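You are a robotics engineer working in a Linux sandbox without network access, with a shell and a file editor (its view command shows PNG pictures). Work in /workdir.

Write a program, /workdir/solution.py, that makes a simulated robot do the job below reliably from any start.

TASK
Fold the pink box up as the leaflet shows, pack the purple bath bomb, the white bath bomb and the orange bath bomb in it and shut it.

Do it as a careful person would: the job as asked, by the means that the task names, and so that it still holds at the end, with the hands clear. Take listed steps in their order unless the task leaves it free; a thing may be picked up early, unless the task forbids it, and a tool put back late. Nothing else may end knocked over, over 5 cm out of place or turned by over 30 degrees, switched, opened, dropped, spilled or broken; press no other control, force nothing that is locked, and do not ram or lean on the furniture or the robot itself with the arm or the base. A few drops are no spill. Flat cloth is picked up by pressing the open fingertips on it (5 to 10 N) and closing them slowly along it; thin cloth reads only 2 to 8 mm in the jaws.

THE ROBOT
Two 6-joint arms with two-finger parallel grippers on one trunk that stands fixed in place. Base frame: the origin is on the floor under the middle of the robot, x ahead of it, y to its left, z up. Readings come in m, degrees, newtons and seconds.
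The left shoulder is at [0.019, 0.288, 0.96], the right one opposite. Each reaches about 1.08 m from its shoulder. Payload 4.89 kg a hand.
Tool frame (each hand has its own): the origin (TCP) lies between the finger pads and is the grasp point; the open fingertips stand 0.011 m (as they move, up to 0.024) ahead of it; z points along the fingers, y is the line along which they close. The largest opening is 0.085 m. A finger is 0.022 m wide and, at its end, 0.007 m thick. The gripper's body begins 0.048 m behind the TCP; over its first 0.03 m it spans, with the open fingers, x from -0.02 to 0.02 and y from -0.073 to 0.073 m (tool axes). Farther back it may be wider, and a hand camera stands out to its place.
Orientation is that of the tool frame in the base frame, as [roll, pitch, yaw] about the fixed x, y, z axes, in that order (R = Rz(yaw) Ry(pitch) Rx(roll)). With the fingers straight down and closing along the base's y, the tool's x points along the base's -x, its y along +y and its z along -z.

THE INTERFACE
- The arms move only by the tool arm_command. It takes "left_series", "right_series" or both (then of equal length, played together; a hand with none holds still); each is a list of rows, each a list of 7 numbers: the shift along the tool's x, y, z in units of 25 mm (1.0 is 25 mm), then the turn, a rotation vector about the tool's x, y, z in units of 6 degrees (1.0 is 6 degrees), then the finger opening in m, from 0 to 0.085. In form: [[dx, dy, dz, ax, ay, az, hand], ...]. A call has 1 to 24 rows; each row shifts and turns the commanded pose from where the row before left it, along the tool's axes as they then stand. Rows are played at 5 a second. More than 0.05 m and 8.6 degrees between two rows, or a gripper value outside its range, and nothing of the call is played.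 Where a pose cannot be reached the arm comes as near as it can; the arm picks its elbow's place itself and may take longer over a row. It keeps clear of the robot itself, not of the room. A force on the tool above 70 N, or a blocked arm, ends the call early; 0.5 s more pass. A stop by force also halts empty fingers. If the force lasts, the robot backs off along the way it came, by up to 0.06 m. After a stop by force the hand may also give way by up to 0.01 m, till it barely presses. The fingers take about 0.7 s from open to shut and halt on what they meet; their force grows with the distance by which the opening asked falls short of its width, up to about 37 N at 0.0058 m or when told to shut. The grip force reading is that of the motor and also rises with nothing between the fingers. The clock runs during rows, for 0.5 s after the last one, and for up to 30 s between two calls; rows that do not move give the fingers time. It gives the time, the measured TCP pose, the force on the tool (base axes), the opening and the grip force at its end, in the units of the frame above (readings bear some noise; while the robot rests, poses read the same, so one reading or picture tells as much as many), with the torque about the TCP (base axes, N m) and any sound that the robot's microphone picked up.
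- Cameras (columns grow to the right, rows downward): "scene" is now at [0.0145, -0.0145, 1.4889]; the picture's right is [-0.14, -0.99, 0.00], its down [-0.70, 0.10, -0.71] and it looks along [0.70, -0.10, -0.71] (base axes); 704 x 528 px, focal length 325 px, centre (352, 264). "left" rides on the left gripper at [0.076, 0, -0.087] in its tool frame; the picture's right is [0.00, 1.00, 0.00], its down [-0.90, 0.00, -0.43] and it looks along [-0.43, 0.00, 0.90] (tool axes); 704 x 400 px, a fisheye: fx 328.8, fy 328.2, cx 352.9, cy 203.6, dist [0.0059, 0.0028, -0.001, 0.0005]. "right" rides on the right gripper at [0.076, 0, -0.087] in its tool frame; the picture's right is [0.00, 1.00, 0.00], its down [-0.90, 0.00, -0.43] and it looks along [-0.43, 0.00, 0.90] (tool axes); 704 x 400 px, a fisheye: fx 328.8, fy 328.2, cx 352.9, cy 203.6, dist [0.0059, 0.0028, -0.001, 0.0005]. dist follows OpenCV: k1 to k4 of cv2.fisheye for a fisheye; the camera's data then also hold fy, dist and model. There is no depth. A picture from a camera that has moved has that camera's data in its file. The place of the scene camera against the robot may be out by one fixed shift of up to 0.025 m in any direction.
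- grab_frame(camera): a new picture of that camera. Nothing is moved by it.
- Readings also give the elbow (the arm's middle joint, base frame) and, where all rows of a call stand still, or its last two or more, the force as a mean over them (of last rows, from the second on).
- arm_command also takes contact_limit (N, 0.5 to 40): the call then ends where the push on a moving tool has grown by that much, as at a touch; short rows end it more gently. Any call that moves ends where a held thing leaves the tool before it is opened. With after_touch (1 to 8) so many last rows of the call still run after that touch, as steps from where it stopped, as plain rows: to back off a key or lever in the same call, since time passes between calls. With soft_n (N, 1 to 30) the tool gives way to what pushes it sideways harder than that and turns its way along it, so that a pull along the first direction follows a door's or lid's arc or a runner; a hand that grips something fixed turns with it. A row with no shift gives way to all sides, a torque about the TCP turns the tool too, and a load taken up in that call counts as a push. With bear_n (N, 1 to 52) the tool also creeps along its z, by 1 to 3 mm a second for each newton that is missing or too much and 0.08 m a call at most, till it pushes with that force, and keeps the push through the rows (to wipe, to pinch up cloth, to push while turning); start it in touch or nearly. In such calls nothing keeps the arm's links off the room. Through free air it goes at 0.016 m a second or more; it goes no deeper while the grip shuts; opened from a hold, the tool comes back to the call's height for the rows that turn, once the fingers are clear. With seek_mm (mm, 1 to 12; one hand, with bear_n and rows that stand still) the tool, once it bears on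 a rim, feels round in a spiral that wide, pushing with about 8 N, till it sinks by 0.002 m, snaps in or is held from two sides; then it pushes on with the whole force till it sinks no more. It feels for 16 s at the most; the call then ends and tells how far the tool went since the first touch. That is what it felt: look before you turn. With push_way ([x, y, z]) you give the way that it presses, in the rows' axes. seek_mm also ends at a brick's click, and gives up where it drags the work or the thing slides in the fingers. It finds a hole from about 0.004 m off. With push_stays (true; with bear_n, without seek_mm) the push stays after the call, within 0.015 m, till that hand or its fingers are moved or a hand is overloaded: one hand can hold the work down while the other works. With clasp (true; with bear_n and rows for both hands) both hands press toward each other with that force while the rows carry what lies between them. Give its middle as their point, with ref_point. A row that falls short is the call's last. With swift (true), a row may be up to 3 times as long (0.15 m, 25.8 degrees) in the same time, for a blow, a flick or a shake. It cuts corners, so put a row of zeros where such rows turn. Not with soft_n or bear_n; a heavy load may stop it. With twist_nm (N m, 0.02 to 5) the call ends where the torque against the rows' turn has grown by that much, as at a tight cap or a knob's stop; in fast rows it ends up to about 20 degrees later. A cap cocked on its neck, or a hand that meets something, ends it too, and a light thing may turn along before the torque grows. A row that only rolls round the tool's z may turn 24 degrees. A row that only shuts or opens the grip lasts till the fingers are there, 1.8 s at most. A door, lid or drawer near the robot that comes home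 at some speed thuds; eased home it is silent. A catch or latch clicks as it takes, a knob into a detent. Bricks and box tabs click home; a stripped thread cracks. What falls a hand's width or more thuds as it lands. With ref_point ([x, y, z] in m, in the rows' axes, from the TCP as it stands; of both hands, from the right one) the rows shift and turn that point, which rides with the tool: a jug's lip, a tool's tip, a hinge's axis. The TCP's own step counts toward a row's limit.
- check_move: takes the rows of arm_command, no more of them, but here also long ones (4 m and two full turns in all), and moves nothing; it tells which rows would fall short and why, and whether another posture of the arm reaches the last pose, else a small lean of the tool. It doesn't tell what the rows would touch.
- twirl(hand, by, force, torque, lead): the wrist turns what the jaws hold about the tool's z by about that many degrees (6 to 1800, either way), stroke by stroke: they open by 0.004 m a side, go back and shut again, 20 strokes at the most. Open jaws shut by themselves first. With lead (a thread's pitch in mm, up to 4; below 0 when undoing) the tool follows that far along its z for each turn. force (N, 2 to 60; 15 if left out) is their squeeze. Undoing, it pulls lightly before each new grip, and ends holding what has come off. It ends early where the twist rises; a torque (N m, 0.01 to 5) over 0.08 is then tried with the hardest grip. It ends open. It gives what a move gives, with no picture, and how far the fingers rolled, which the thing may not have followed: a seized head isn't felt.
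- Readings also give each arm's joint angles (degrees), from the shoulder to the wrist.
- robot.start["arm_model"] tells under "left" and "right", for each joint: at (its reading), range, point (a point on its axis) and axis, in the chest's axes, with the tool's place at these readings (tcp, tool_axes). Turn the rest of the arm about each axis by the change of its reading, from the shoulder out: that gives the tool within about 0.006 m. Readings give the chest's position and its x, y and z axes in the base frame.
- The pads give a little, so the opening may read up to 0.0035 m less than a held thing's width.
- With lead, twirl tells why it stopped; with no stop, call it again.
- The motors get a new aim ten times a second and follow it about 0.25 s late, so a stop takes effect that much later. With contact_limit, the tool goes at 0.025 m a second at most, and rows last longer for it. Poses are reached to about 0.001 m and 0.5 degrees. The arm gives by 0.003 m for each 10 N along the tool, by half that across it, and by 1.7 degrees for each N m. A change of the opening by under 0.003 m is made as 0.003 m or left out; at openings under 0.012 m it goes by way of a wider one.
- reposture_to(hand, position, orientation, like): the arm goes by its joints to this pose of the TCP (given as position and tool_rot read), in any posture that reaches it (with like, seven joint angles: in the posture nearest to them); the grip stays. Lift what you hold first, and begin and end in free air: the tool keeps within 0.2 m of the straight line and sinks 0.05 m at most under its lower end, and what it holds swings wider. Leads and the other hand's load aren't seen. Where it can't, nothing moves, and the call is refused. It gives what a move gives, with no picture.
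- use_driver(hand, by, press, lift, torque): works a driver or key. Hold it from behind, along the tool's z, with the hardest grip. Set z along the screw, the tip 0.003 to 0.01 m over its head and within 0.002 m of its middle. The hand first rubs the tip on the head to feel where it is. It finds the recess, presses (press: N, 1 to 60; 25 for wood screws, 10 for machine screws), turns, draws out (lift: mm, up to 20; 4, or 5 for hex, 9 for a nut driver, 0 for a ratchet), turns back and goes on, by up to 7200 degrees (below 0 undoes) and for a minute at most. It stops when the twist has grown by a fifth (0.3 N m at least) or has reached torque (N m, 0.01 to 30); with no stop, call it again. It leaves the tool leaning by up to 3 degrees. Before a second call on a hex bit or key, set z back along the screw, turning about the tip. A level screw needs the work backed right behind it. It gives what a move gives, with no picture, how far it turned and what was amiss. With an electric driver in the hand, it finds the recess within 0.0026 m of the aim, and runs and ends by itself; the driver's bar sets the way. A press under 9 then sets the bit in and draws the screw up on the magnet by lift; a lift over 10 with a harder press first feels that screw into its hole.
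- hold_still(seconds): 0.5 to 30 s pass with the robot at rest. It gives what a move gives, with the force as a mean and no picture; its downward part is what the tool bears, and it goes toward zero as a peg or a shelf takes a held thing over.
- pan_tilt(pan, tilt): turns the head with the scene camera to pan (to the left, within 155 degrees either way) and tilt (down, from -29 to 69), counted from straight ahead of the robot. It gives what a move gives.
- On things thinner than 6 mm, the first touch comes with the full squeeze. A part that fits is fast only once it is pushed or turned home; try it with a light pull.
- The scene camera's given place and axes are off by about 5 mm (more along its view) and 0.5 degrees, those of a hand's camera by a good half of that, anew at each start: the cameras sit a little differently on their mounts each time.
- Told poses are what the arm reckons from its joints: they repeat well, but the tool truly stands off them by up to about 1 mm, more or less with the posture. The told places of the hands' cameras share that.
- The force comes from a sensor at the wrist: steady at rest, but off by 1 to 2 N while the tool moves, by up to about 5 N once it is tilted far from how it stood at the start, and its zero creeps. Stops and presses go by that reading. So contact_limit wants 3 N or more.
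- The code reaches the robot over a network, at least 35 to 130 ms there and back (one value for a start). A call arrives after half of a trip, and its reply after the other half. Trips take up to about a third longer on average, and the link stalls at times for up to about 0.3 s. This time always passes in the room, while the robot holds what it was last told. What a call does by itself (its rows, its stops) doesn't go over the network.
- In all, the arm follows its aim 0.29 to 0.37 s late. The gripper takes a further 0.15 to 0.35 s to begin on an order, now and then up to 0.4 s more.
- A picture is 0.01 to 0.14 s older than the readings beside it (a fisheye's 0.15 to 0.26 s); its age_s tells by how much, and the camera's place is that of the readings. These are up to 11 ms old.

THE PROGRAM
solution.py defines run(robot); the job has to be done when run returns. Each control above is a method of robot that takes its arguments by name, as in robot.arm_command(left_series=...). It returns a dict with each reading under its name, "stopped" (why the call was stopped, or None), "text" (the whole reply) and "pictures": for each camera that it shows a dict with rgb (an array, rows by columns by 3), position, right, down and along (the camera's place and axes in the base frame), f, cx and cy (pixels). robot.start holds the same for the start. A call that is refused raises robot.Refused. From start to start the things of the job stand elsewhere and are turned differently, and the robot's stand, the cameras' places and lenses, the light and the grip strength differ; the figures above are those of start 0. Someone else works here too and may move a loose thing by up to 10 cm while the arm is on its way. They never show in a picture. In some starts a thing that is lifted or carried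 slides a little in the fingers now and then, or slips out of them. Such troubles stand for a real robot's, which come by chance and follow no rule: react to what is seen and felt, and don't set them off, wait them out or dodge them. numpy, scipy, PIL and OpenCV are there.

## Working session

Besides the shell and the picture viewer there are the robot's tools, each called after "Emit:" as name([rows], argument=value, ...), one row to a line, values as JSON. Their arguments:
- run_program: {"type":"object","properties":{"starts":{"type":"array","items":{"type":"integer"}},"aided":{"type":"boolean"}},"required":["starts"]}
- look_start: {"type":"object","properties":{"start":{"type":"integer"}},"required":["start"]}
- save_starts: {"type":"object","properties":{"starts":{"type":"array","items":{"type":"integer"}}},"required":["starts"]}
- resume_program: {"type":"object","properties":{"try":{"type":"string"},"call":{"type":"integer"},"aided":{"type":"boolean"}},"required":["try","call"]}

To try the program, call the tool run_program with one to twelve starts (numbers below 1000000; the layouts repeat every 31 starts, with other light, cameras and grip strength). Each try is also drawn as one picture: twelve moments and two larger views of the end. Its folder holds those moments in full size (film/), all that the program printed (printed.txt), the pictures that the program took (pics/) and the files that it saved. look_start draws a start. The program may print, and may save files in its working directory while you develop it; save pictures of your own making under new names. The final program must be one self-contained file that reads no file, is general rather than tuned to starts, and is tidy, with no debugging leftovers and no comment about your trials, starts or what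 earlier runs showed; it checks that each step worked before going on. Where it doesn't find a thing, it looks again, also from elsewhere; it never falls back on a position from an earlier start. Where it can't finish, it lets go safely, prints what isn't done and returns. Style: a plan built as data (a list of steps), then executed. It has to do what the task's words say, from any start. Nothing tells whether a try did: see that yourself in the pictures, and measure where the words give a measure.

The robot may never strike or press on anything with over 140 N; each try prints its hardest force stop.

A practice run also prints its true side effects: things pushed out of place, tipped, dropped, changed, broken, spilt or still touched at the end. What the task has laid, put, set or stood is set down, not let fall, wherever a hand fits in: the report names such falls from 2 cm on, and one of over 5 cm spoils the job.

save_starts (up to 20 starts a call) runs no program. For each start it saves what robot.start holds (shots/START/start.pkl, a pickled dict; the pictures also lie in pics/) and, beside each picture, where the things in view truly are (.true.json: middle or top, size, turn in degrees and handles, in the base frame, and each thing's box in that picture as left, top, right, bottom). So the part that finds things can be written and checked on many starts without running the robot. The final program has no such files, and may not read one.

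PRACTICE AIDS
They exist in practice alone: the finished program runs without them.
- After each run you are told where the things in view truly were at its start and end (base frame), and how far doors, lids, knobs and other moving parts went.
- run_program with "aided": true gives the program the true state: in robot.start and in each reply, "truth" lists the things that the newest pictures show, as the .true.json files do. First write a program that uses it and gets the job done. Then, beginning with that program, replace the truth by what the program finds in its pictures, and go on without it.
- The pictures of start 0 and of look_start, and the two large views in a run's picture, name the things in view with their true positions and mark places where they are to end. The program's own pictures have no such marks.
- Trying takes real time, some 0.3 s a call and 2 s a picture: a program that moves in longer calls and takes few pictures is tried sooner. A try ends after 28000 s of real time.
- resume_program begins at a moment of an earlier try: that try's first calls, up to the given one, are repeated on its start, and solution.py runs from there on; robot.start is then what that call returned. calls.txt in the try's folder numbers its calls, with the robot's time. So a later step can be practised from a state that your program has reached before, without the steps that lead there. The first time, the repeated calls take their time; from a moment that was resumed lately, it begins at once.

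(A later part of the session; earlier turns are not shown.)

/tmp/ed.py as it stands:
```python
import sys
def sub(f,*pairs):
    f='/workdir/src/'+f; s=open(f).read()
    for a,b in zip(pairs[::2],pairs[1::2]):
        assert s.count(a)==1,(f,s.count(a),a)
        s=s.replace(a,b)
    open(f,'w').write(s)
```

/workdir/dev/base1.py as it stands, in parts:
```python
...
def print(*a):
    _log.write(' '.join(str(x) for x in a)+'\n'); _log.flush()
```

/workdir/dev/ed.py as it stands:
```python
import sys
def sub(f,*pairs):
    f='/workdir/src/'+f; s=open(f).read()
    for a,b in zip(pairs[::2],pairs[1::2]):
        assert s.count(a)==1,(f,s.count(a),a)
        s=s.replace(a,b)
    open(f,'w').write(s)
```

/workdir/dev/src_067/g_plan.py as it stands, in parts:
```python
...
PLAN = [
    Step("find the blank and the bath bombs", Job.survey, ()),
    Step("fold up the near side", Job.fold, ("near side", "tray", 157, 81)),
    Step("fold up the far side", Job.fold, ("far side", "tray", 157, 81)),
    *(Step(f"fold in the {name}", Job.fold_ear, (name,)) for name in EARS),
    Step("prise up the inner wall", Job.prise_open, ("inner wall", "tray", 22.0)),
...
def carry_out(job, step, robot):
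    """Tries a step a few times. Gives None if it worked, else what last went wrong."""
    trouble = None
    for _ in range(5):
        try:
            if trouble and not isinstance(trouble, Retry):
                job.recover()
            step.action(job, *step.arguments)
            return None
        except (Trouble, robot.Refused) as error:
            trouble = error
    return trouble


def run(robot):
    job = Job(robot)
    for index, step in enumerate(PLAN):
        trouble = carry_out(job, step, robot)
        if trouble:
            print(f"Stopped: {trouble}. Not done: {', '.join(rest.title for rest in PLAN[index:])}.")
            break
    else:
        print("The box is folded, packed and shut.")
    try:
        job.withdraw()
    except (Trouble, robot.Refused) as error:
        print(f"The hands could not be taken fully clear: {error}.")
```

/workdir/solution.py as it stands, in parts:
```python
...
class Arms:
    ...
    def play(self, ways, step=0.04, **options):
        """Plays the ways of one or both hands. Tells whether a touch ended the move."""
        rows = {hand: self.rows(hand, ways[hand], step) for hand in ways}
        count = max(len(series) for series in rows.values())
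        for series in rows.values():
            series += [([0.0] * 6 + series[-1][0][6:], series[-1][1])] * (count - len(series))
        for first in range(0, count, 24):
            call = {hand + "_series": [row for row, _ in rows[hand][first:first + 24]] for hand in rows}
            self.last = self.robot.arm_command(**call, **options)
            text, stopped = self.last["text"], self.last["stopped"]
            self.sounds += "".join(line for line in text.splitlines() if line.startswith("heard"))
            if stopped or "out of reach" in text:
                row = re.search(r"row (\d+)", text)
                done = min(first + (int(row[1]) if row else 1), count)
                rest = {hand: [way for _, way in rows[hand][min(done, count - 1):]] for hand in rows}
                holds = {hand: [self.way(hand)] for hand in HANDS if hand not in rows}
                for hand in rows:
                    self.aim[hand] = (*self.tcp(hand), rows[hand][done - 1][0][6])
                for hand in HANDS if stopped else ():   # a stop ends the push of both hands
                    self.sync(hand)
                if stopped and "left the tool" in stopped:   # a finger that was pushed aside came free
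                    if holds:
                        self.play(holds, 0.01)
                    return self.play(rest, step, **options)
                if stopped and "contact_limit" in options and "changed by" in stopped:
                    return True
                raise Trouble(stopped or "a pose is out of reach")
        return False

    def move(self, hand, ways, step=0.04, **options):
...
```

Emit:
run_program(starts=[2015,2016,2017,2018,2019,2020,2021,2022,2035,2036,2037,2038])

```text
start 2015: the program ran to its end; ended at 658 s after 260 calls; force stops 0; side effects: none; picture: runs/068_start2015/film.png
truly, at the start (base frame, m): pink box middle [0.73, 0.008, 0.741], turned -15.0 degrees; purple bath bomb middle [0.673, -0.277, 0.75], turned 125.0 degrees; pink box inside top [0.73, 0.01, 0.743], turned -15.0 degrees; white bath bomb middle [0.818, -0.364, 0.751], turned 29.0 degrees; orange bath bomb middle [0.861, -0.237, 0.75], turned 94.0 degrees; pink box left back ear middle [0.655, 0.144, 0.741], turned to 0.0 degrees (shut 90.0, open 0.0); pink box left lid wing middle [0.694, 0.248, 0.741], turned to 0.0 degrees (shut 90.0, open 0.0); pink box back wall middle [0.759, 0.116, 0.741], turned to -0.0 degrees (shut 90.0, open 0.0); pink box lid middle [0.787, 0.22, 0.741], turned to 0.0 degrees (shut 90.0, open 0.0); pink box left side middle [0.626, 0.036, 0.741], turned to -0.0 degrees (shut 90.0, open 0.0); pink box lid flap middle [0.813, 0.319, 0.741], turned to 0.0 degrees (shut 90.0, open 0.0); pink box right lid wing middle [0.881, 0.198, 0.741], turned to 0.0 degrees (shut 90.0, open 0.0); pink box right back ear middle [0.862, 0.088, 0.741], turned to 0.0 degrees (shut 90.0, open 0.0); pink box left front ear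 middle [0.597, -0.073, 0.741], turned to -0.0 degrees (shut 90.0, open 0.0); pink box right side middle [0.833, -0.02, 0.741], turned to -0.0 degrees (shut 90.0, open 0.0); pink box front wall middle [0.701, -0.101, 0.741], turned to -0.0 degrees (shut 90.0, open 0.0)
truly, at the end (base frame, m): pink box inside top [0.717, 0.015, 0.743], turned -4.0 degrees; pink box left back ear middle [0.67, 0.1, 0.767], turned to 89.9 degrees (shut 90.0, open 0.0); pink box wall top middle [0.711, -0.07, 0.793], turned to 82.7 degrees (shut 90.0, open 0.0)
truly, parts that move: pink box left back ear turns from 90 (shut) to 0 (open) degrees: 0 at the start, -42.8 to 151.4 on the way, 89.9 at the end; pink box left lid wing turns from 90 (shut) to 0 (open) degrees: 0 at the start, 0 to 102.6 on the way, 87.9 at the end; pink box back wall turns from 90 (shut) to 0 (open) degrees: -0 at the start, -1.7 to 90.5 on the way, 90.5 at the end; pink box lid turns from 90 (shut) to 0 (open) degrees: 0 at the start, -0.4 to 92.2 on the way, 92.2 at the end; pink box left side turns from 90 (shut) to 0 (open) degrees: -0 at the start, -0 to 150.3 on the way, 89.5 at the end; pink box lid flap turns from 90 (shut) to 0 (open) degrees: 0 at the start, 0 to 166.7 on the way, 99.7 at the end; pink box right lid wing turns from 90 (shut) to 0 (open) degrees: 0 at the start, 0 to 154.7 on the way, 92.1 at the end; pink box right back ear turns from 90 (shut) to 0 (open) degrees: 0 at the start, -27.9 to 152.1 on the way, 88 at the end
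The box is folded, packed and shut.

start 2016: the program ran to its end; ended at 652 s after 265 calls; force stops 0; side effects: none; picture: runs/068_start2016/film.png
truly, at the start (base frame, m): pink box middle [0.752, -0.011, 0.741], turned 1.0 degrees; purple bath bomb middle [0.678, -0.289, 0.75], turned 148.0 degrees; pink box inside top [0.752, -0.009, 0.743], turned 1.0 degrees; white bath bomb middle [0.838, -0.285, 0.751], turned -41.0 degrees; orange bath bomb middle [0.955, -0.172, 0.75], turned 141.0 degrees; pink box left back ear middle [0.643, 0.099, 0.741], turned to 0.0 degrees (shut 90.0, open 0.0); pink box back wall middle [0.75, 0.101, 0.741], turned to -0.0 degrees (shut 90.0, open 0.0); pink box left lid wing middle [0.652, 0.21, 0.741], turned to 0.0 degrees (shut 90.0, open 0.0); pink box left side middle [0.645, -0.013, 0.741], turned to -0.0 degrees (shut 90.0, open 0.0); pink box lid middle [0.749, 0.208, 0.741], turned to 0.0 degrees (shut 90.0, open 0.0); pink box right back ear middle [0.857, 0.102, 0.741], turned to 0.0 degrees (shut 90.0, open 0.0); pink box right lid wing middle [0.845, 0.213, 0.741], turned to 0.0 degrees (shut 90.0, open 0.0); pink box right side middle [0.859, -0.009, 0.741], turned to -0.0 degrees (shut 90.0, open 0.0); pink box left front ear middle [0.647, -0.125, 0.741], turned to -0.0 degrees (shut 90.0, open 0.0); pink box lid flap middle [0.747, 0.311, 0.741], turned to 0.0 degrees (shut 90.0, open 0.0); pink box front wall middle [0.754, -0.123, 0.741], turned to -0.0 degrees (shut 90.0, open 0.0)
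truly, at the end (base frame, m): pink box inside top [0.717, 0.003, 0.743], turned 2.0 degrees; pink box left back ear middle [0.661, 0.083, 0.767], turned to 89.9 degrees (shut 90.0, open 0.0); pink box wall top middle [0.72, -0.082, 0.793], turned to 80.9 degrees (shut 90.0, open 0.0); pink box back wall middle [0.714, 0.088, 0.767], turned to 90.4 degrees (shut 90.0, open 0.0); pink box front wall middle [0.72, -0.085, 0.767], turned to 89.5 degrees (shut 90.0, open 0.0); pink box inner wall middle [0.72, -0.078, 0.768], turned to 98.2 degrees (shut 90.0, open 0.0); pink box lid flap middle [0.719, -0.071, 0.765], turned to 98.8 degrees (shut 90.0, open 0.0)
truly, parts that move: pink box left back ear turns from 90 (shut) to 0 (open) degrees: 0 at the start, -36.5 to 152.7 on the way, 89.9 at the end; pink box back wall turns from 90 (shut) to 0 (open) degrees: -0 at the start, -0.2 to 90.5 on the way, 90.4 at the end; pink box left lid wing turns from 90 (shut) to 0 (open) degrees: 0 at the start, 0 to 102.8 on the way, 87.9 at the end; pink box left side turns from 90 (shut) to 0 (open) degrees: -0 at the start, -0 to 148.8 on the way, 89.5 at the end; pink box lid turns from 90 (shut) to 0 (open) degrees: 0 at the start, -0.4 to 92.1 on the way, 92.1 at the end; pink box right back ear turns from 90 (shut) to 0 (open) degrees: 0 at the start, -27.9 to 147.6 on the way, 85.6 at the end; pink box right lid wing turns from 90 (shut) to 0 (open) degrees: 0 at the start, 0 to 155.3 on the way, 92.5 at the end; pink box right side turns from 90 (shut) to 0 (open) degrees: -0 at the start, -0 to 146.8 on the way, 90.2 at the end
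The box is folded, packed and shut.

start 2017: the program ran to its end; ended at 720 s after 291 calls; force stops 0; side effects: none; picture: runs/068_start2017/film.png
truly, at the start (base frame, m): pink box middle [0.859, 0.227, 0.741], turned -2.0 degrees; purple bath bomb middle [0.772, -0.13, 0.75], turned 161.0 degrees; pink box inside top [0.859, 0.228, 0.743], turned -2.0 degrees; white bath bomb middle [0.904, -0.148, 0.751], turned -137.0 degrees; orange bath bomb middle [0.966, -0.069, 0.75], turned 169.0 degrees; pink box left back ear middle [0.756, 0.342, 0.741], turned to 0.0 degrees (shut 90.0, open 0.0); pink box left side middle [0.752, 0.23, 0.741], turned to -0.0 degrees (shut 90.0, open 0.0); pink box left lid wing middle [0.769, 0.452, 0.741], turned to 0.0 degrees (shut 90.0, open 0.0); pink box left front ear middle [0.749, 0.118, 0.741], turned to -0.0 degrees (shut 90.0, open 0.0); pink box back wall middle [0.863, 0.339, 0.741], turned to -0.0 degrees (shut 90.0, open 0.0); pink box inner wall middle [0.854, 0.057, 0.741], turned to -0.0 degrees (shut 90.0, open 0.0); pink box wall top middle [0.855, 0.086, 0.741], turned to -0.0 degrees (shut 90.0, open 0.0); pink box lid middle [0.866, 0.446, 0.741], turned to 0.0 degrees (shut 90.0, open 0.0); pink box front wall middle [0.856, 0.115, 0.741], turned to -0.0 degrees (shut 90.0, open 0.0)
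truly, at the end (base frame, m): pink box middle [0.795, 0.015, 0.741], turned 0.0 degrees; pink box inside top [0.795, 0.017, 0.743], turned 0.0 degrees; pink box left back ear middle [0.741, 0.098, 0.767], turned to 89.8 degrees (shut 90.0, open 0.0)
truly, parts that move: pink box left back ear turns from 90 (shut) to 0 (open) degrees: 0 at the start, -42.4 to 153.3 on the way, 89.8 at the end; pink box left side turns from 90 (shut) to 0 (open) degrees: -0 at the start, -0 to 150.2 on the way, 89.5 at the end; pink box left lid wing turns from 90 (shut) to 0 (open) degrees: 0 at the start, 0 to 104.9 on the way, 87.9 at the end; pink box left front ear turns from 90 (shut) to 0 (open) degrees: -0 at the start, -42.5 to 158.5 on the way, 89.6 at the end; pink box back wall turns from 90 (shut) to 0 (open) degrees: -0 at the start, -2.8 to 90.5 on the way, 90.5 at the end; pink box inner wall turns from 90 (shut) to 0 (open) degrees: -0 at the start, -0 to 135.5 on the way, 98.9 at the end; pink box wall top turns from 90 (shut) to 0 (open) degrees: -0 at the start, -0.4 to 82.1 on the way, 80.2 at the end; pink box lid turns from 90 (shut) to 0 (open) degrees: 0 at the start, -0.4 to 92.2 on the way, 92.2 at the end
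The box is folded, packed and shut.

start 2018: the program ran to its end; ended at 713 s after 276 calls; force stops 0; side effects: none; picture: runs/068_start2018/film.png
truly, at the start (base frame, m): pink box middle [0.759, 0.107, 0.741], turned 25.0 degrees; purple bath bomb middle [0.726, -0.166, 0.75], turned 56.0 degrees; pink box inside top [0.759, 0.109, 0.743], turned 25.0 degrees; white bath bomb middle [0.632, -0.119, 0.751], turned 132.0 degrees; orange bath bomb middle [0.874, -0.141, 0.75], turned 18.0 degrees; pink box lid middle [0.667, 0.306, 0.741], turned to 0.0 degrees (shut 90.0, open 0.0); pink box left lid wing middle [0.578, 0.269, 0.741], turned to 0.0 degrees (shut 90.0, open 0.0); pink box lid flap middle [0.624, 0.399, 0.741], turned to 0.0 degrees (shut 90.0, open 0.0); pink box back wall middle [0.712, 0.209, 0.741], turned to -0.0 degrees (shut 90.0, open 0.0); pink box right lid wing middle [0.754, 0.35, 0.741], turned to 0.0 degrees (shut 90.0, open 0.0); pink box left back ear middle [0.615, 0.164, 0.741], turned to 0.0 degrees (shut 90.0, open 0.0); pink box right back ear middle [0.81, 0.254, 0.741], turned to 0.0 degrees (shut 90.0, open 0.0); pink box left side middle [0.662, 0.062, 0.741], turned to -0.0 degrees (shut 90.0, open 0.0); pink box right side middle [0.857, 0.152, 0.741], turned to -0.0 degrees (shut 90.0, open 0.0); pink box left front ear middle [0.71, -0.04, 0.741], turned to -0.0 degrees (shut 90.0, open 0.0); pink box front wall middle [0.807, 0.006, 0.741], turned to -0.0 degrees (shut 90.0, open 0.0)
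truly, at the end (base frame, m): pink box inside top [0.69, 0.136, 0.743], turned 8.0 degrees; pink box left back ear middle [0.625, 0.209, 0.767], turned to 89.9 degrees (shut 90.0, open 0.0); pink box back wall middle [0.677, 0.22, 0.767], turned to 90.3 degrees (shut 90.0, open 0.0); pink box lid middle [0.689, 0.139, 0.789], turned to 92.2 degrees (shut 90.0, open 0.0); pink box left lid wing middle [0.613, 0.125, 0.769], turned to 87.9 degrees (shut 90.0, open 0.0); pink box left side middle [0.609, 0.122, 0.767], turned to 89.5 degrees (shut 90.0, open 0.0); pink box right lid wing middle [0.766, 0.148, 0.769], turned to 90.4 degrees (shut 90.0, open 0.0)
truly, parts that move: pink box lid turns from 90 (shut) to 0 (open) degrees: 0 at the start, -0.4 to 92.2 on the way, 92.2 at the end; pink box left lid wing turns from 90 (shut) to 0 (open) degrees: 0 at the start, -0.1 to 102.2 on the way, 87.9 at the end; pink box lid flap turns from 90 (shut) to 0 (open) degrees: 0 at the start, 0 to 164.5 on the way, 98.3 at the end; pink box back wall turns from 90 (shut) to 0 (open) degrees: -0 at the start, -2.7 to 90.5 on the way, 90.3 at the end; pink box right lid wing turns from 90 (shut) to 0 (open) degrees: 0 at the start, 0 to 151.8 on the way, 90.4 at the end; pink box left back ear turns from 90 (shut) to 0 (open) degrees: 0 at the start, -37.3 to 155.4 on the way, 89.9 at the end; pink box right back ear turns from 90 (shut) to 0 (open) degrees: 0 at the start, -27.9 to 151.6 on the way, 89.8 at the end; pink box left side turns from 90 (shut) to 0 (open) degrees: -0 at the start, -0 to 148.9 on the way, 89.5 at the end
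The box is folded, packed and shut.

start 2019: the program ran to its end; ended at 626 s after 246 calls; force stops 0; side effects: none; picture: runs/068_start2019/film.png
truly, at the start (base frame, m): pink box middle [0.736, 0.061, 0.741], turned -8.0 degrees; purple bath bomb middle [0.901, -0.149, 0.75], turned -99.0 degrees; pink box inside top [0.736, 0.063, 0.743], turned -8.0 degrees; white bath bomb middle [0.783, -0.317, 0.751], turned -136.0 degrees; orange bath bomb middle [0.822, -0.231, 0.75], turned 84.0 degrees; pink box left side middle [0.63, 0.076, 0.741], turned to -0.0 degrees (shut 90.0, open 0.0); pink box left back ear middle [0.645, 0.187, 0.741], turned to 0.0 degrees (shut 90.0, open 0.0); pink box left front ear middle [0.614, -0.036, 0.741], turned to -0.0 degrees (shut 90.0, open 0.0); pink box left lid wing middle [0.67, 0.295, 0.741], turned to 0.0 degrees (shut 90.0, open 0.0); pink box back wall middle [0.751, 0.172, 0.741], turned to -0.0 degrees (shut 90.0, open 0.0); pink box front wall middle [0.72, -0.05, 0.741], turned to -0.0 degrees (shut 90.0, open 0.0); pink box lid middle [0.766, 0.278, 0.741], turned to 0.0 degrees (shut 90.0, open 0.0); pink box wall top middle [0.717, -0.079, 0.741], turned to -0.0 degrees (shut 90.0, open 0.0); pink box inner wall middle [0.713, -0.107, 0.741], turned to -0.0 degrees (shut 90.0, open 0.0); pink box right side middle [0.842, 0.047, 0.741], turned to -0.0 degrees (shut 90.0, open 0.0); pink box right back ear middle [0.857, 0.157, 0.741], turned to 0.0 degrees (shut 90.0, open 0.0)
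truly, at the end (base frame, m): pink box inside top [0.728, 0.061, 0.743], turned -7.0 degrees; pink box back wall middle [0.738, 0.145, 0.767], turned to 90.4 degrees (shut 90.0, open 0.0); pink box left lid wing middle [0.651, 0.071, 0.769], turned to 87.9 degrees (shut 90.0, open 0.0); pink box left side middle [0.647, 0.069, 0.767], turned to 89.5 degrees (shut 90.0, open 0.0); pink box lid middle [0.729, 0.064, 0.789], turned to 92.1 degrees (shut 90.0, open 0.0)
truly, parts that move: pink box left side turns from 90 (shut) to 0 (open) degrees: -0 at the start, -0 to 148.1 on the way, 89.5 at the end; pink box left back ear turns from 90 (shut) to 0 (open) degrees: 0 at the start, -33.7 to 152.6 on the way, 90 at the end; pink box left front ear turns from 90 (shut) to 0 (open) degrees: -0 at the start, -33.8 to 156.9 on the way, 89.6 at the end; pink box left lid wing turns from 90 (shut) to 0 (open) degrees: 0 at the start, 0 to 101.7 on the way, 87.9 at the end; pink box back wall turns from 90 (shut) to 0 (open) degrees: -0 at the start, -0.2 to 90.5 on the way, 90.4 at the end; pink box front wall turns from 90 (shut) to 0 (open) degrees: -0 at the start, -0.6 to 90.6 on the way, 89.5 at the end; pink box lid turns from 90 (shut) to 0 (open) degrees: 0 at the start, -0.4 to 92.1 on the way, 92.1 at the end; pink box wall top turns from 90 (shut) to 0 (open) degrees: -0 at the start, -0.3 to 84.5 on the way, 82.9 at the end
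The box is folded, packed and shut.

start 2020: the program ran to its end; ended at 757 s after 299 calls; force stops 0; side effects: none; picture: runs/068_start2020/film.png
truly, at the start (base frame, m): pink box middle [0.76, 0.071, 0.741], turned 31.0 degrees; purple bath bomb middle [0.703, -0.198, 0.75], turned -72.0 degrees; pink box inside top [0.759, 0.073, 0.743], turned 31.0 degrees; white bath bomb middle [0.825, -0.185, 0.751], turned 148.0 degrees; orange bath bomb middle [1.004, -0.127, 0.75], turned -159.0 degrees; pink box left lid wing middle [0.562, 0.211, 0.741], turned to 0.0 degrees (shut 90.0, open 0.0); pink box left back ear middle [0.611, 0.111, 0.741], turned to 0.0 degrees (shut 90.0, open 0.0); pink box lid middle [0.646, 0.258, 0.741], turned to -0.0 degrees (shut 90.0, open 0.0); pink box back wall middle [0.702, 0.167, 0.741], turned to -0.0 degrees (shut 90.0, open 0.0); pink box lid flap middle [0.593, 0.346, 0.741], turned to 0.0 degrees (shut 90.0, open 0.0); pink box left side middle [0.669, 0.015, 0.741], turned to 0.0 degrees (shut 90.0, open 0.0); pink box left front ear middle [0.727, -0.081, 0.741], turned to -0.0 degrees (shut 90.0, open 0.0); pink box right lid wing middle [0.727, 0.312, 0.741], turned to 0.0 degrees (shut 90.0, open 0.0); pink box right back ear middle [0.793, 0.222, 0.741], turned to 0.0 degrees (shut 90.0, open 0.0); pink box inner wall middle [0.849, -0.074, 0.741], turned to -0.0 degrees (shut 90.0, open 0.0); pink box wall top middle [0.834, -0.049, 0.741], turned to -0.0 degrees (shut 90.0, open 0.0)
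truly, at the end (base frame, m): pink box inside top [0.708, 0.079, 0.743], turned 7.0 degrees; pink box left back ear middle [0.646, 0.153, 0.767], turned to 89.8 degrees (shut 90.0, open 0.0); pink box back wall middle [0.698, 0.163, 0.767], turned to 90.3 degrees (shut 90.0, open 0.0)
truly, parts that move: pink box left lid wing turns from 90 (shut) to 0 (open) degrees: 0 at the start, 0 to 105.4 on the way, 87.9 at the end; pink box left back ear turns from 90 (shut) to 0 (open) degrees: 0 at the start, -45.4 to 151.9 on the way, 89.8 at the end; pink box lid turns from 90 (shut) to 0 (open) degrees: -0 at the start, -0.4 to 92.2 on the way, 92.2 at the end; pink box back wall turns from 90 (shut) to 0 (open) degrees: -0 at the start, -2.3 to 90.3 on the way, 90.3 at the end; pink box lid flap turns from 90 (shut) to 0 (open) degrees: 0 at the start, 0 to 164.3 on the way, 98.2 at the end; pink box left side turns from 90 (shut) to 0 (open) degrees: 0 at the start, 0 to 151 on the way, 89.5 at the end; pink box left front ear turns from 90 (shut) to 0 (open) degrees: -0 at the start, -45.4 to 155.3 on the way, 89.6 at the end; pink box right lid wing turns from 90 (shut) to 0 (open) degrees: 0 at the start, 0 to 155.1 on the way, 91 at the end
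The box is folded, packed and shut.

start 2021: the program ran to its end; ended at 779 s after 318 calls; force stops 0; side effects: none; picture: runs/068_start2021/film.png
truly, at the start (base frame, m): pink box middle [0.785, 0.145, 0.741], turned 30.0 degrees; purple bath bomb middle [0.801, -0.174, 0.75], turned -145.0 degrees; pink box inside top [0.784, 0.147, 0.743], turned 30.0 degrees; white bath bomb middle [0.7, -0.059, 0.751], turned -152.0 degrees; orange bath bomb middle [0.923, -0.106, 0.75], turned 166.0 degrees; pink box left lid wing middle [0.589, 0.288, 0.741], turned to 0.0 degrees (shut 90.0, open 0.0); pink box left back ear middle [0.636, 0.187, 0.741], turned to 0.0 degrees (shut 90.0, open 0.0); pink box left side middle [0.693, 0.091, 0.741], turned to -0.0 degrees (shut 90.0, open 0.0); pink box lid middle [0.674, 0.334, 0.741], turned to 0.0 degrees (shut 90.0, open 0.0); pink box back wall middle [0.728, 0.242, 0.741], turned to -0.0 degrees (shut 90.0, open 0.0); pink box left front ear middle [0.75, -0.006, 0.741], turned to -0.0 degrees (shut 90.0, open 0.0); pink box lid flap middle [0.622, 0.422, 0.741], turned to 0.0 degrees (shut 90.0, open 0.0)
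truly, at the end (base frame, m): pink box inside top [0.692, 0.156, 0.743], turned 5.0 degrees; pink box left back ear middle [0.632, 0.233, 0.767], turned to 89.9 degrees (shut 90.0, open 0.0); pink box back wall middle [0.685, 0.24, 0.767], turned to 90.4 degrees (shut 90.0, open 0.0); pink box lid middle [0.692, 0.159, 0.789], turned to 92.1 degrees (shut 90.0, open 0.0); pink box left lid wing middle [0.614, 0.15, 0.769], turned to 87.9 degrees (shut 90.0, open 0.0); pink box left side middle [0.611, 0.147, 0.767], turned to 89.6 degrees (shut 90.0, open 0.0)
truly, parts that move: pink box left lid wing turns from 90 (shut) to 0 (open) degrees: 0 at the start, 0 to 104.2 on the way, 87.9 at the end; pink box left back ear turns from 90 (shut) to 0 (open) degrees: 0 at the start, -42.2 to 152 on the way, 89.9 at the end; pink box left side turns from 90 (shut) to 0 (open) degrees: -0 at the start, -0 to 150.2 on the way, 89.6 at the end; pink box lid turns from 90 (shut) to 0 (open) degrees: 0 at the start, -0.4 to 92.1 on the way, 92.1 at the end; pink box back wall turns from 90 (shut) to 0 (open) degrees: -0 at the start, -0.2 to 90.5 on the way, 90.4 at the end; pink box left front ear turns from 90 (shut) to 0 (open) degrees: -0 at the start, -42.3 to 156.2 on the way, 89.6 at the end; pink box lid flap turns from 90 (shut) to 0 (open) degrees: 0 at the start, 0 to 165.9 on the way, 99.2 at the end; pink box right lid wing turns from 90 (shut) to 0 (open) degrees: 0 at the start, 0 to 155.1 on the way, 91.7 at the end
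The box is folded, packed and shut.

start 2022: the program ran to its end; ended at 746 s after 307 calls; force stops 0; side effects: none; picture: runs/068_start2022/film.png
truly, at the start (base frame, m): pink box middle [0.77, 0.081, 0.741], turned 17.0 degrees; purple bath bomb middle [0.727, -0.253, 0.75], turned 58.0 degrees; pink box inside top [0.769, 0.083, 0.743], turned 17.0 degrees; white bath bomb middle [0.859, -0.248, 0.751], turned -96.0 degrees; orange bath bomb middle [0.924, -0.169, 0.75], turned -6.0 degrees; pink box left back ear middle [0.635, 0.158, 0.741], turned to 0.0 degrees (shut 90.0, open 0.0); pink box back wall middle [0.738, 0.189, 0.741], turned to -0.0 degrees (shut 90.0, open 0.0); pink box left lid wing middle [0.614, 0.267, 0.741], turned to 0.0 degrees (shut 90.0, open 0.0); pink box lid middle [0.707, 0.291, 0.741], turned to 0.0 degrees (shut 90.0, open 0.0); pink box left side middle [0.667, 0.051, 0.741], turned to -0.0 degrees (shut 90.0, open 0.0); pink box right back ear middle [0.841, 0.219, 0.741], turned to 0.0 degrees (shut 90.0, open 0.0); pink box right lid wing middle [0.799, 0.322, 0.741], turned to 0.0 degrees (shut 90.0, open 0.0); pink box lid flap middle [0.678, 0.389, 0.741], turned to 0.0 degrees (shut 90.0, open 0.0); pink box right side middle [0.873, 0.112, 0.741], turned to -0.0 degrees (shut 90.0, open 0.0); pink box left front ear middle [0.7, -0.057, 0.741], turned to -0.0 degrees (shut 90.0, open 0.0); pink box front wall middle [0.802, -0.026, 0.741], turned to -0.0 degrees (shut 90.0, open 0.0)
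truly, at the end (base frame, m): pink box inside top [0.687, 0.079, 0.743], turned 2.0 degrees; pink box left back ear middle [0.631, 0.159, 0.767], turned to 89.8 degrees (shut 90.0, open 0.0); pink box back wall middle [0.684, 0.164, 0.767], turned to 90.3 degrees (shut 90.0, open 0.0); pink box lid middle [0.687, 0.082, 0.789], turned to 92.3 degrees (shut 90.0, open 0.0); pink box left lid wing middle [0.609, 0.077, 0.769], turned to 87.9 degrees (shut 90.0, open 0.0)
truly, parts that move: pink box left back ear turns from 90 (shut) to 0 (open) degrees: 0 at the start, -41.3 to 152.2 on the way, 89.8 at the end; pink box back wall turns from 90 (shut) to 0 (open) degrees: -0 at the start, -2.9 to 90.5 on the way, 90.3 at the end; pink box left lid wing turns from 90 (shut) to 0 (open) degrees: 0 at the start, 0 to 105.3 on the way, 87.9 at the end; pink box lid turns from 90 (shut) to 0 (open) degrees: 0 at the start, -0.4 to 92.3 on the way, 92.3 at the end; pink box left side turns from 90 (shut) to 0 (open) degrees: -0 at the start, -0 to 149.9 on the way, 89.6 at the end; pink box right back ear turns from 90 (shut) to 0 (open) degrees: 0 at the start, -27.9 to 148.4 on the way, 89.8 at the end; pink box right lid wing turns from 90 (shut) to 0 (open) degrees: 0 at the start, 0 to 155.3 on the way, 92.5 at the end; pink box lid flap turns from 90 (shut) to 0 (open) degrees: 0 at the start, 0 to 166.4 on the way, 99.5 at the end
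The box is folded, packed and shut.

start 2035: the program ran to its end; ended at 824 s after 339 calls; force stops 0; side effects: none; picture: runs/068_start2035/film.png
truly, at the start (base frame, m): pink box middle [0.742, 0.291, 0.741], turned 35.0 degrees; purple bath bomb middle [0.807, -0.135, 0.75], turned -132.0 degrees; pink box inside top [0.741, 0.292, 0.743], turned 35.0 degrees; white bath bomb middle [1.043, -0.058, 0.751], turned -31.0 degrees; orange bath bomb middle [0.885, 0.031, 0.75], turned -72.0 degrees; pink box left back ear middle [0.59, 0.321, 0.741], turned to 0.0 degrees (shut 90.0, open 0.0); pink box left lid wing middle [0.534, 0.417, 0.741], turned to 0.0 degrees (shut 90.0, open 0.0); pink box left side middle [0.654, 0.229, 0.741], turned to 0.0 degrees (shut 90.0, open 0.0); pink box back wall middle [0.677, 0.383, 0.741], turned to -0.0 degrees (shut 90.0, open 0.0); pink box lid middle [0.616, 0.47, 0.741], turned to -0.0 degrees (shut 90.0, open 0.0); pink box lid flap middle [0.557, 0.554, 0.741], turned to 0.0 degrees (shut 90.0, open 0.0); pink box left front ear middle [0.719, 0.137, 0.741], turned to -0.0 degrees (shut 90.0, open 0.0); pink box right lid wing middle [0.693, 0.529, 0.741], turned to 0.0 degrees (shut 90.0, open 0.0); pink box right back ear middle [0.765, 0.444, 0.741], turned to 0.0 degrees (shut 90.0, open 0.0); pink box front wall middle [0.806, 0.199, 0.741], turned to -0.0 degrees (shut 90.0, open 0.0); pink box right side middle [0.829, 0.352, 0.741], turned to -0.0 degrees (shut 90.0, open 0.0)
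truly, at the end (base frame, m): pink box inside top [0.686, 0.123, 0.743], turned -3.0 degrees; pink box left back ear middle [0.636, 0.207, 0.767], turned to 90.0 degrees (shut 90.0, open 0.0); pink box back wall middle [0.69, 0.208, 0.767], turned to 90.4 degrees (shut 90.0, open 0.0); pink box left lid wing middle [0.608, 0.127, 0.769], turned to 87.9 degrees (shut 90.0, open 0.0); pink box left side middle [0.604, 0.125, 0.767], turned to 89.5 degrees (shut 90.0, open 0.0); pink box lid middle [0.686, 0.126, 0.789], turned to 92.1 degrees (shut 90.0, open 0.0); pink box right side middle [0.768, 0.118, 0.767], turned to 89.5 degrees (shut 90.0, open 0.0); pink box wall top middle [0.682, 0.038, 0.793], turned to 82.3 degrees (shut 90.0, open 0.0); pink box lid flap middle [0.683, 0.049, 0.765], turned to 98.7 degrees (shut 90.0, open 0.0); pink box inner wall middle [0.682, 0.042, 0.768], turned to 96.9 degrees (shut 90.0, open 0.0); pink box front wall middle [0.682, 0.035, 0.767], turned to 89.5 degrees (shut 90.0, open 0.0)
truly, parts that move: pink box left back ear turns from 90 (shut) to 0 (open) degrees: 0 at the start, -36.1 to 153.4 on the way, 90 at the end; pink box left lid wing turns from 90 (shut) to 0 (open) degrees: 0 at the start, 0 to 102.8 on the way, 87.9 at the end; pink box left side turns from 90 (shut) to 0 (open) degrees: 0 at the start, 0 to 148.7 on the way, 89.5 at the end; pink box back wall turns from 90 (shut) to 0 (open) degrees: -0 at the start, -0.2 to 90.5 on the way, 90.4 at the end; pink box lid turns from 90 (shut) to 0 (open) degrees: -0 at the start, -0.5 to 92.1 on the way, 92.1 at the end; pink box lid flap turns from 90 (shut) to 0 (open) degrees: 0 at the start, 0 to 166.1 on the way, 98.7 at the end; pink box left front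 ear turns from 90 (shut) to 0 (open) degrees: -0 at the start, -36.1 to 156.5 on the way, 89.6 at the end; pink box right lid wing turns from 90 (shut) to 0 (open) degrees: 0 at the start, 0 to 156.8 on the way, 90.7 at the end
The box is folded, packed and shut.

start 2036: the program ran to its end; ended at 693 s after 280 calls; force stops 0; side effects: none; picture: runs/068_start2036/film.png
truly, at the start (base frame, m): pink box middle [0.779, 0.152, 0.741], turned -9.0 degrees; purple bath bomb middle [0.654, -0.177, 0.75], turned 92.0 degrees; pink box inside top [0.779, 0.153, 0.743], turned -9.0 degrees; white bath bomb middle [0.767, -0.27, 0.751], turned -20.0 degrees; orange bath bomb middle [0.866, -0.154, 0.75], turned -177.0 degrees; pink box left back ear middle [0.691, 0.279, 0.741], turned to 0.0 degrees (shut 90.0, open 0.0); pink box left lid wing middle [0.718, 0.386, 0.741], turned to 0.0 degrees (shut 90.0, open 0.0); pink box back wall middle [0.796, 0.262, 0.741], turned to -0.0 degrees (shut 90.0, open 0.0); pink box left side middle [0.673, 0.168, 0.741], turned to -0.0 degrees (shut 90.0, open 0.0); pink box lid middle [0.813, 0.368, 0.741], turned to 0.0 degrees (shut 90.0, open 0.0); pink box lid flap middle [0.829, 0.469, 0.741], turned to 0.0 degrees (shut 90.0, open 0.0); pink box right back ear middle [0.902, 0.245, 0.741], turned to 0.0 degrees (shut 90.0, open 0.0); pink box right lid wing middle [0.909, 0.356, 0.741], turned to 0.0 degrees (shut 90.0, open 0.0); pink box left front ear middle [0.656, 0.057, 0.741], turned to -0.0 degrees (shut 90.0, open 0.0); pink box right side middle [0.885, 0.135, 0.741], turned to -0.0 degrees (shut 90.0, open 0.0); pink box front wall middle [0.761, 0.041, 0.741], turned to -0.0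 degrees (shut 90.0, open 0.0)
truly, at the end (base frame, m): pink box inside top [0.695, 0.14, 0.743], turned -2.0 degrees; pink box left back ear middle [0.645, 0.224, 0.767], turned to 89.8 degrees (shut 90.0, open 0.0); pink box back wall middle [0.698, 0.225, 0.767], turned to 90.3 degrees (shut 90.0, open 0.0); pink box left lid wing middle [0.617, 0.143, 0.769], turned to 87.9 degrees (shut 90.0, open 0.0); pink box left side middle [0.613, 0.141, 0.767], turned to 89.5 degrees (shut 90.0, open 0.0); pink box lid middle [0.695, 0.143, 0.789], turned to 92.2 degrees (shut 90.0, open 0.0); pink box wall top middle [0.692, 0.055, 0.793], turned to 81.3 degrees (shut 90.0, open 0.0); pink box right side middle [0.777, 0.136, 0.767], turned to 90.0 degrees (shut 90.0, open 0.0); pink box lid flap middle [0.693, 0.066, 0.765], turned to 99.2 degrees (shut 90.0, open 0.0); pink box inner wall middle [0.692, 0.059, 0.768], turned to 97.8 degrees (shut 90.0, open 0.0); pink box front wall middle [0.692, 0.052, 0.767], turned to 89.5 degrees (shut 90.0, open 0.0)
truly, parts that move: pink box left back ear turns from 90 (shut) to 0 (open) degrees: 0 at the start, -36 to 152.2 on the way, 89.8 at the end; pink box left lid wing turns from 90 (shut) to 0 (open) degrees: 0 at the start, 0 to 101.4 on the way, 87.9 at the end; pink box back wall turns from 90 (shut) to 0 (open) degrees: -0 at the start, -0.2 to 90.5 on the way, 90.3 at the end; pink box left side turns from 90 (shut) to 0 (open) degrees: -0 at the start, -0 to 148.6 on the way, 89.5 at the end; pink box lid turns from 90 (shut) to 0 (open) degrees: 0 at the start, -0.4 to 92.3 on the way, 92.2 at the end; pink box lid flap turns from 90 (shut) to 0 (open) degrees: 0 at the start, 0 to 166 on the way, 99.2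 at the end; pink box right back ear turns from 90 (shut) to 0 (open) degrees: 0 at the start, -27.9 to 155.5 on the way, 90.1 at the end; pink box right lid wing turns from 90 (shut) to 0 (open) degrees: 0 at the start, 0 to 155 on the way, 92.3 at the end
The box is folded, packed and shut.

start 2037: the program ran to its end; ended at 684 s after 267 calls; force stops 0; side effects: none; picture: runs/068_start2037/film.png
truly, at the start (base frame, m): pink box middle [0.741, 0.024, 0.741], turned 0.0 degrees; purple bath bomb middle [0.734, -0.231, 0.75], turned -66.0 degrees; pink box inside top [0.741, 0.025, 0.743], turned 0.0 degrees; white bath bomb middle [0.978, -0.03, 0.751], turned -106.0 degrees; orange bath bomb middle [0.89, -0.25, 0.75], turned -140.0 degrees; pink box left back ear middle [0.633, 0.135, 0.741], turned to 0.0 degrees (shut 90.0, open 0.0); pink box left side middle [0.634, 0.023, 0.741], turned to -0.0 degrees (shut 90.0, open 0.0); pink box left lid wing middle [0.643, 0.246, 0.741], turned to 0.0 degrees (shut 90.0, open 0.0); pink box back wall middle [0.74, 0.136, 0.741], turned to -0.0 degrees (shut 90.0, open 0.0); pink box lid middle [0.74, 0.243, 0.741], turned to 0.0 degrees (shut 90.0, open 0.0); pink box left front ear middle [0.635, -0.09, 0.741], turned to -0.0 degrees (shut 90.0, open 0.0); pink box inner wall middle [0.743, -0.146, 0.741], turned to -0.0 degrees (shut 90.0, open 0.0); pink box wall top middle [0.742, -0.117, 0.741], turned to -0.0 degrees (shut 90.0, open 0.0); pink box lid flap middle [0.739, 0.345, 0.741], turned to 0.0 degrees (shut 90.0, open 0.0); pink box front wall middle [0.742, -0.089, 0.741], turned to -0.0 degrees (shut 90.0, open 0.0); pink box right back ear middle [0.847, 0.136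, 0.741], turned to 0.0 degrees (shut 90.0, open 0.0)
truly, at the end (base frame, m): pink box inside top [0.733, 0.047, 0.743], turned 2.0 degrees; pink box left back ear middle [0.677, 0.127, 0.767], turned to 89.9 degrees (shut 90.0, open 0.0); pink box back wall middle [0.73, 0.132, 0.767], turned to 90.4 degrees (shut 90.0, open 0.0)
truly, parts that move: pink box left back ear turns from 90 (shut) to 0 (open) degrees: 0 at the start, -44.3 to 155.1 on the way, 89.9 at the end; pink box left side turns from 90 (shut) to 0 (open) degrees: -0 at the start, -0 to 150.7 on the way, 89.5 at the end; pink box left lid wing turns from 90 (shut) to 0 (open) degrees: 0 at the start, 0 to 102.6 on the way, 87.9 at the end; pink box back wall turns from 90 (shut) to 0 (open) degrees: -0 at the start, -0.2 to 90.5 on the way, 90.4 at the end; pink box lid turns from 90 (shut) to 0 (open) degrees: 0 at the start, -0.4 to 92.1 on the way, 92.1 at the end; pink box left front ear turns from 90 (shut) to 0 (open) degrees: -0 at the start, -44.4 to 156 on the way, 89.6 at the end; pink box inner wall turns from 90 (shut) to 0 (open) degrees: -0 at the start, -0 to 133 on the way, 97.3 at the end; pink box wall top turns from 90 (shut) to 0 (open) degrees: -0 at the start, -0.3 to 82.4 on the way, 81.8 at the end
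The box is folded, packed and shut.

start 2038: the program ran to its end; ended at 885 s after 358 calls; force stops 0; side effects: none; picture: runs/068_start2038/film.png
truly, at the start (base frame, m): pink box middle [0.771, 0.245, 0.741], turned 8.0 degrees; purple bath bomb middle [0.777, -0.151, 0.75], turned 62.0 degrees; pink box inside top [0.77, 0.247, 0.743], turned 8.0 degrees; white bath bomb middle [0.728, -0.015, 0.751], turned 150.0 degrees; orange bath bomb middle [0.841, -0.035, 0.75], turned -72.0 degrees; pink box left back ear middle [0.649, 0.341, 0.741], turned to 0.0 degrees (shut 90.0, open 0.0); pink box left side middle [0.664, 0.23, 0.741], turned to -0.0 degrees (shut 90.0, open 0.0); pink box left lid wing middle [0.644, 0.452, 0.741], turned to 0.0 degrees (shut 90.0, open 0.0); pink box back wall middle [0.755, 0.356, 0.741], turned to -0.0 degrees (shut 90.0, open 0.0); pink box lid middle [0.741, 0.462, 0.741], turned to 0.0 degrees (shut 90.0, open 0.0); pink box left front ear middle [0.68, 0.119, 0.741], turned to -0.0 degrees (shut 90.0, open 0.0); pink box lid flap middle [0.727, 0.564, 0.741], turned to 0.0 degrees (shut 90.0, open 0.0); pink box front wall middle [0.786, 0.134, 0.741], turned to -0.0 degrees (shut 90.0, open 0.0); pink box right back ear middle [0.861, 0.37, 0.741], turned to 0.0 degrees (shut 90.0, open 0.0); pink box right lid wing middle [0.836, 0.479, 0.741], turned to 0.0 degrees (shut 90.0, open 0.0); pink box wall top middle [0.79, 0.105, 0.741], turned to -0.0 degrees (shut 90.0, open 0.0)
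truly, at the end (base frame, m): pink box inside top [0.738, 0.086, 0.743], turned 0.0 degrees; pink box left back ear middle [0.685, 0.168, 0.767], turned to 89.9 degrees (shut 90.0, open 0.0); pink box back wall middle [0.738, 0.171, 0.767], turned to 90.4 degrees (shut 90.0, open 0.0); pink box left lid wing middle [0.66, 0.087, 0.769], turned to 87.9 degrees (shut 90.0, open 0.0)
truly, parts that move: pink box left back ear turns from 90 (shut) to 0 (open) degrees: 0 at the start, -42.9 to 150.8 on the way, 89.9 at the end; pink box left side turns from 90 (shut) to 0 (open) degrees: -0 at the start, -0 to 150.3 on the way, 89.6 at the end; pink box left lid wing turns from 90 (shut) to 0 (open) degrees: 0 at the start, 0 to 107.7 on the way, 87.9 at the end; pink box back wall turns from 90 (shut) to 0 (open) degrees: -0 at the start, -0.2 to 90.5 on the way, 90.4 at the end; pink box lid turns from 90 (shut) to 0 (open) degrees: 0 at the start, -0.5 to 92.1 on the way, 92.1 at the end; pink box left front ear turns from 90 (shut) to 0 (open) degrees: -0 at the start, -42.9 to 157.9 on the way, 89.6 at the end; pink box lid flap turns from 90 (shut) to 0 (open) degrees: 0 at the start, 0 to 164.5 on the way, 98.3 at the end; pink box front wall turns from 90 (shut) to 0 (open) degrees: -0 at the start, -0.4 to 90.6 on the way, 89.5 at the end
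The box is folded, packed and shut.
```

```bash
cd /workdir && cat > dev/proof.py <<'E'
import sys,glob,re,cv2,numpy as np
tiles=[]
for d in sorted(glob.glob(f'/workdir/runs/{sys.argv[1]}_*')):
    r=sorted(glob.glob(d+'/pics/*_right.png'),key=lambda f:int(f.split('/')[-1].split('_')[0]))[-1]
    l=sorted(glob.glob(d+'/pics/*_left.png'),key=lambda f:int(f.split('/')[-1].split('_')[0]))[-1]
    t=np.hstack([cv2.imread(f)[0:290,222:482] for f in (r,l)])
    cv2.putText(t,d.split('start')[-1],(4,20),0,0.7,(0,255,255),2); tiles.append(t)
while len(tiles)%3: tiles.append(0*tiles[0])
cv2.imwrite('/workdir/v/proof.png',np.vstack([np.hstack(tiles[i:i+3]) for i in range(0,len(tiles),3)]))
E
python3 dev/proof.py 068; for d in runs/068*; do echo $d $(grep -c -i "left the tool" $d/calls.txt) $(grep -c -i "thud" $d/calls.txt); done; head -5 runs/068_start2038/calls.txt | cut -c1-200
```

```text
runs/068_start2015 0 0
runs/068_start2016 0 0
runs/068_start2017 0 0
runs/068_start2018 0 0
runs/068_start2019 0 0
runs/068_start2020 0 0
runs/068_start2021 0 0
runs/068_start2022 0 0
runs/068_start2035 0 0
runs/068_start2036 0 0
runs/068_start2037 0 0
runs/068_start2038 0 0
1 1.9 s arm_command
2 2.0 s grab_frame
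3 4.9 s arm_command
4 5.0 s grab_frame
5 8.7 s arm_command
```

View /workdir/v/proof.png

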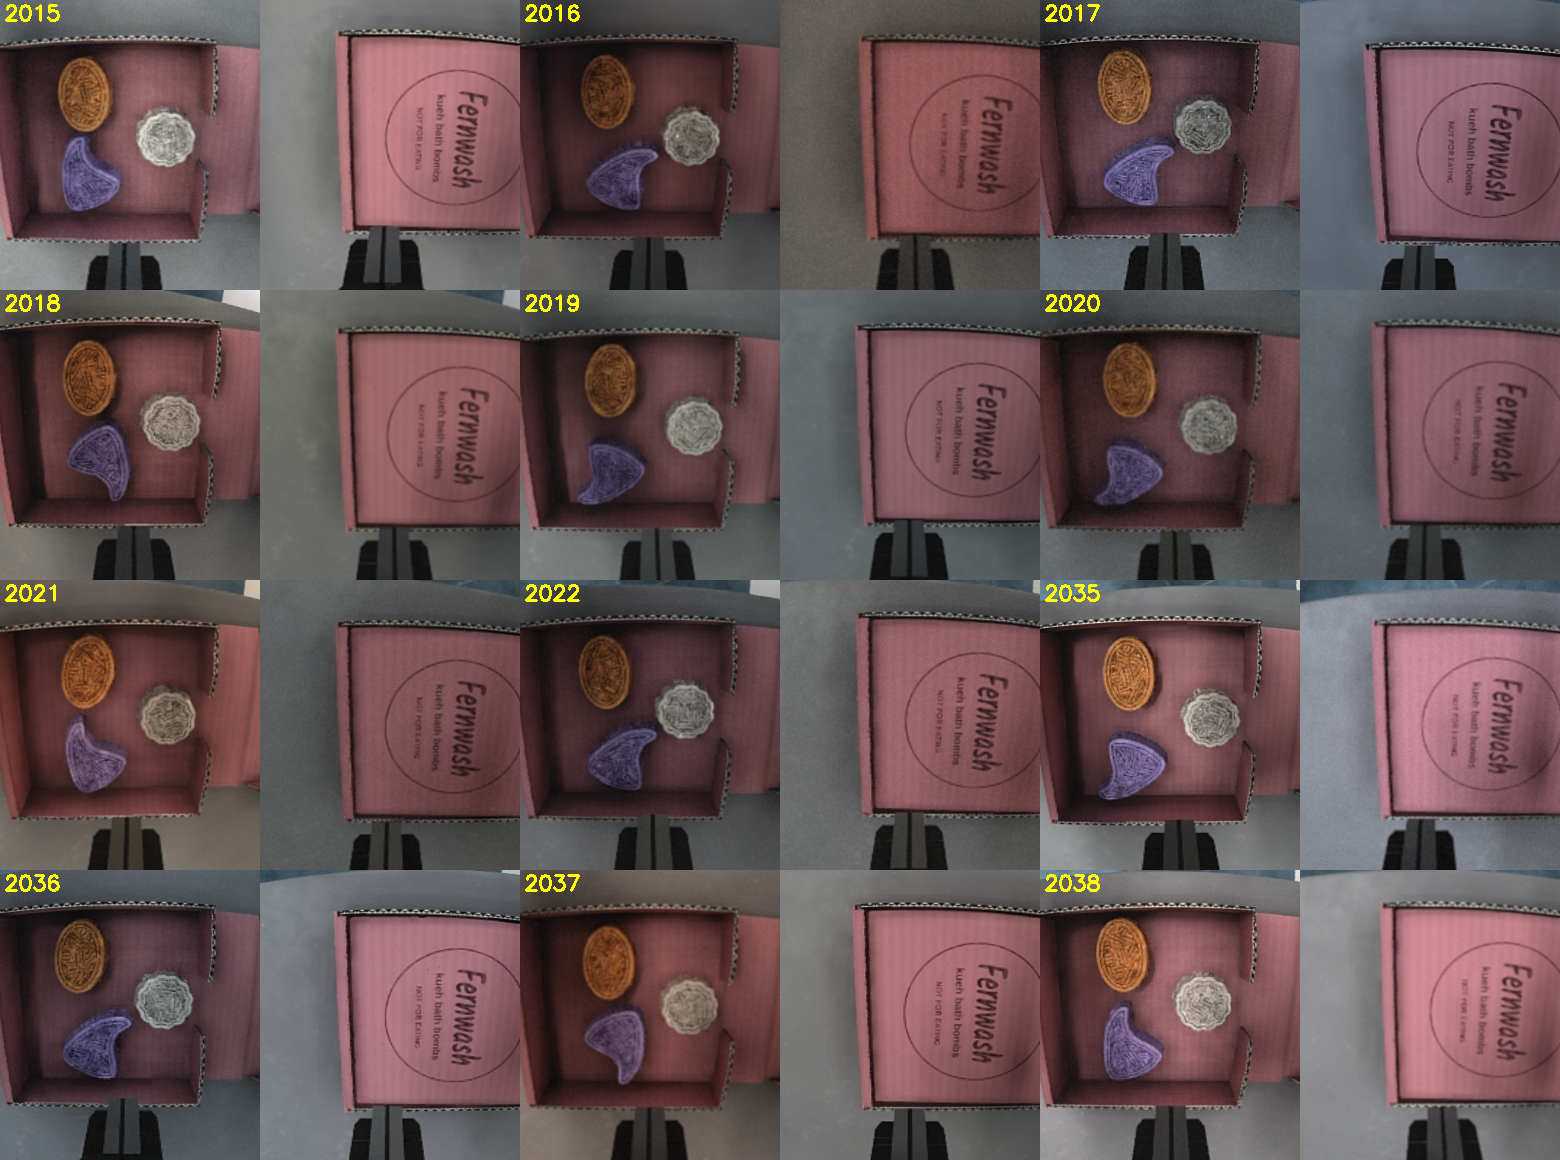

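```bash
cd /workdir && python3 - <<'E'
exec(open('/workdir/dev/ed.py').read())
sub('g_plan.py','''            trouble = error
''','''            trouble = error
            print(f"While trying to {step.title}: {trouble}.")
''',
'''print(f"Stopped: {trouble}. Not done: {', '.join(rest.title for rest in PLAN[index:])}.")''',
'''print(f"Giving up. Not done: {', '.join(rest.title for rest in PLAN[index:])}.")''',
'''        trouble = carry_out(job, step, robot)
        if trouble:
''','''        if not carry_out(job, step, robot):
''',
'''    """Tries a step a few times. Gives None if it worked, else what last went wrong."""''',
'''    """Tries a step a few times. Tells whether it worked."""''',
'''            return None
''','''            return True
''','''    return trouble
''','''    return False
''')
E
./build final && tail -32 solution.py && grep -n "  # " solution.py | sed 's/.*  # //' | tr '\n' '|'; awk 'length>120' solution.py; md5sum solution.py
```

```text
1783 lines 90337 bytes
    Step("prise up the lid", Job.prise_open, ("lid", "lid", 9.0)),
    Step("shut the lid", Job.shut, ()),
]


def carry_out(job, step, robot):
    """Tries a step a few times. Tells whether it worked."""
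    trouble = None
    for _ in range(5):
        try:
            if trouble and not isinstance(trouble, Retry):
                job.recover()
            step.action(job, *step.arguments)
            return True
        except (Trouble, robot.Refused) as error:
            trouble = error
            print(f"While trying to {step.title}: {trouble}.")
    return False


def run(robot):
    job = Job(robot)
    for index, step in enumerate(PLAN):
        if not carry_out(job, step, robot):
            print(f"Giving up. Not done: {', '.join(rest.title for rest in PLAN[index:])}.")
            break
    else:
        print("The box is folded, packed and shut.")
    try:
        job.withdraw()
    except (Trouble, robot.Refused) as error:
        print(f"The hands could not be taken fully clear: {error}.")
how far an arm gives for each newton|fingers down, closing along y, camera toward the robot|closing along x|a stop ends the push of both hands|a finger that was pushed aside came free|the rim of a fisheye's picture|deep shadows, and what the spheres miss of the grippers|not the pink drawings of the leaflet|edges may look a little fat or thin|a height that clears the walls and the bath bombs|view: the y that the other hand looks at meanwhile|rising, so that the ear's foot clears the flat wall|the ways of each hand; the points that need the table under them|azimuth: where the tool points when it leans|spot and turn|of the tool, to grip a bath bomb that is hard to get at|from above, a panel up to this angle looks much like a flat one|the misfit up to which a picture agrees with the model|the sets of panel angles between which the next look has to decide|---- moving|---- looking|---- placing the box|the blank slips under the fingers, so they have to go farther than it|---- folding|it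 has slid over the card|it may have met the edge of the table|where they spring to if the stroke is cut short|---- packing|cb7b9e50cbfb3fbae7ac38305929a855  solution.py
```

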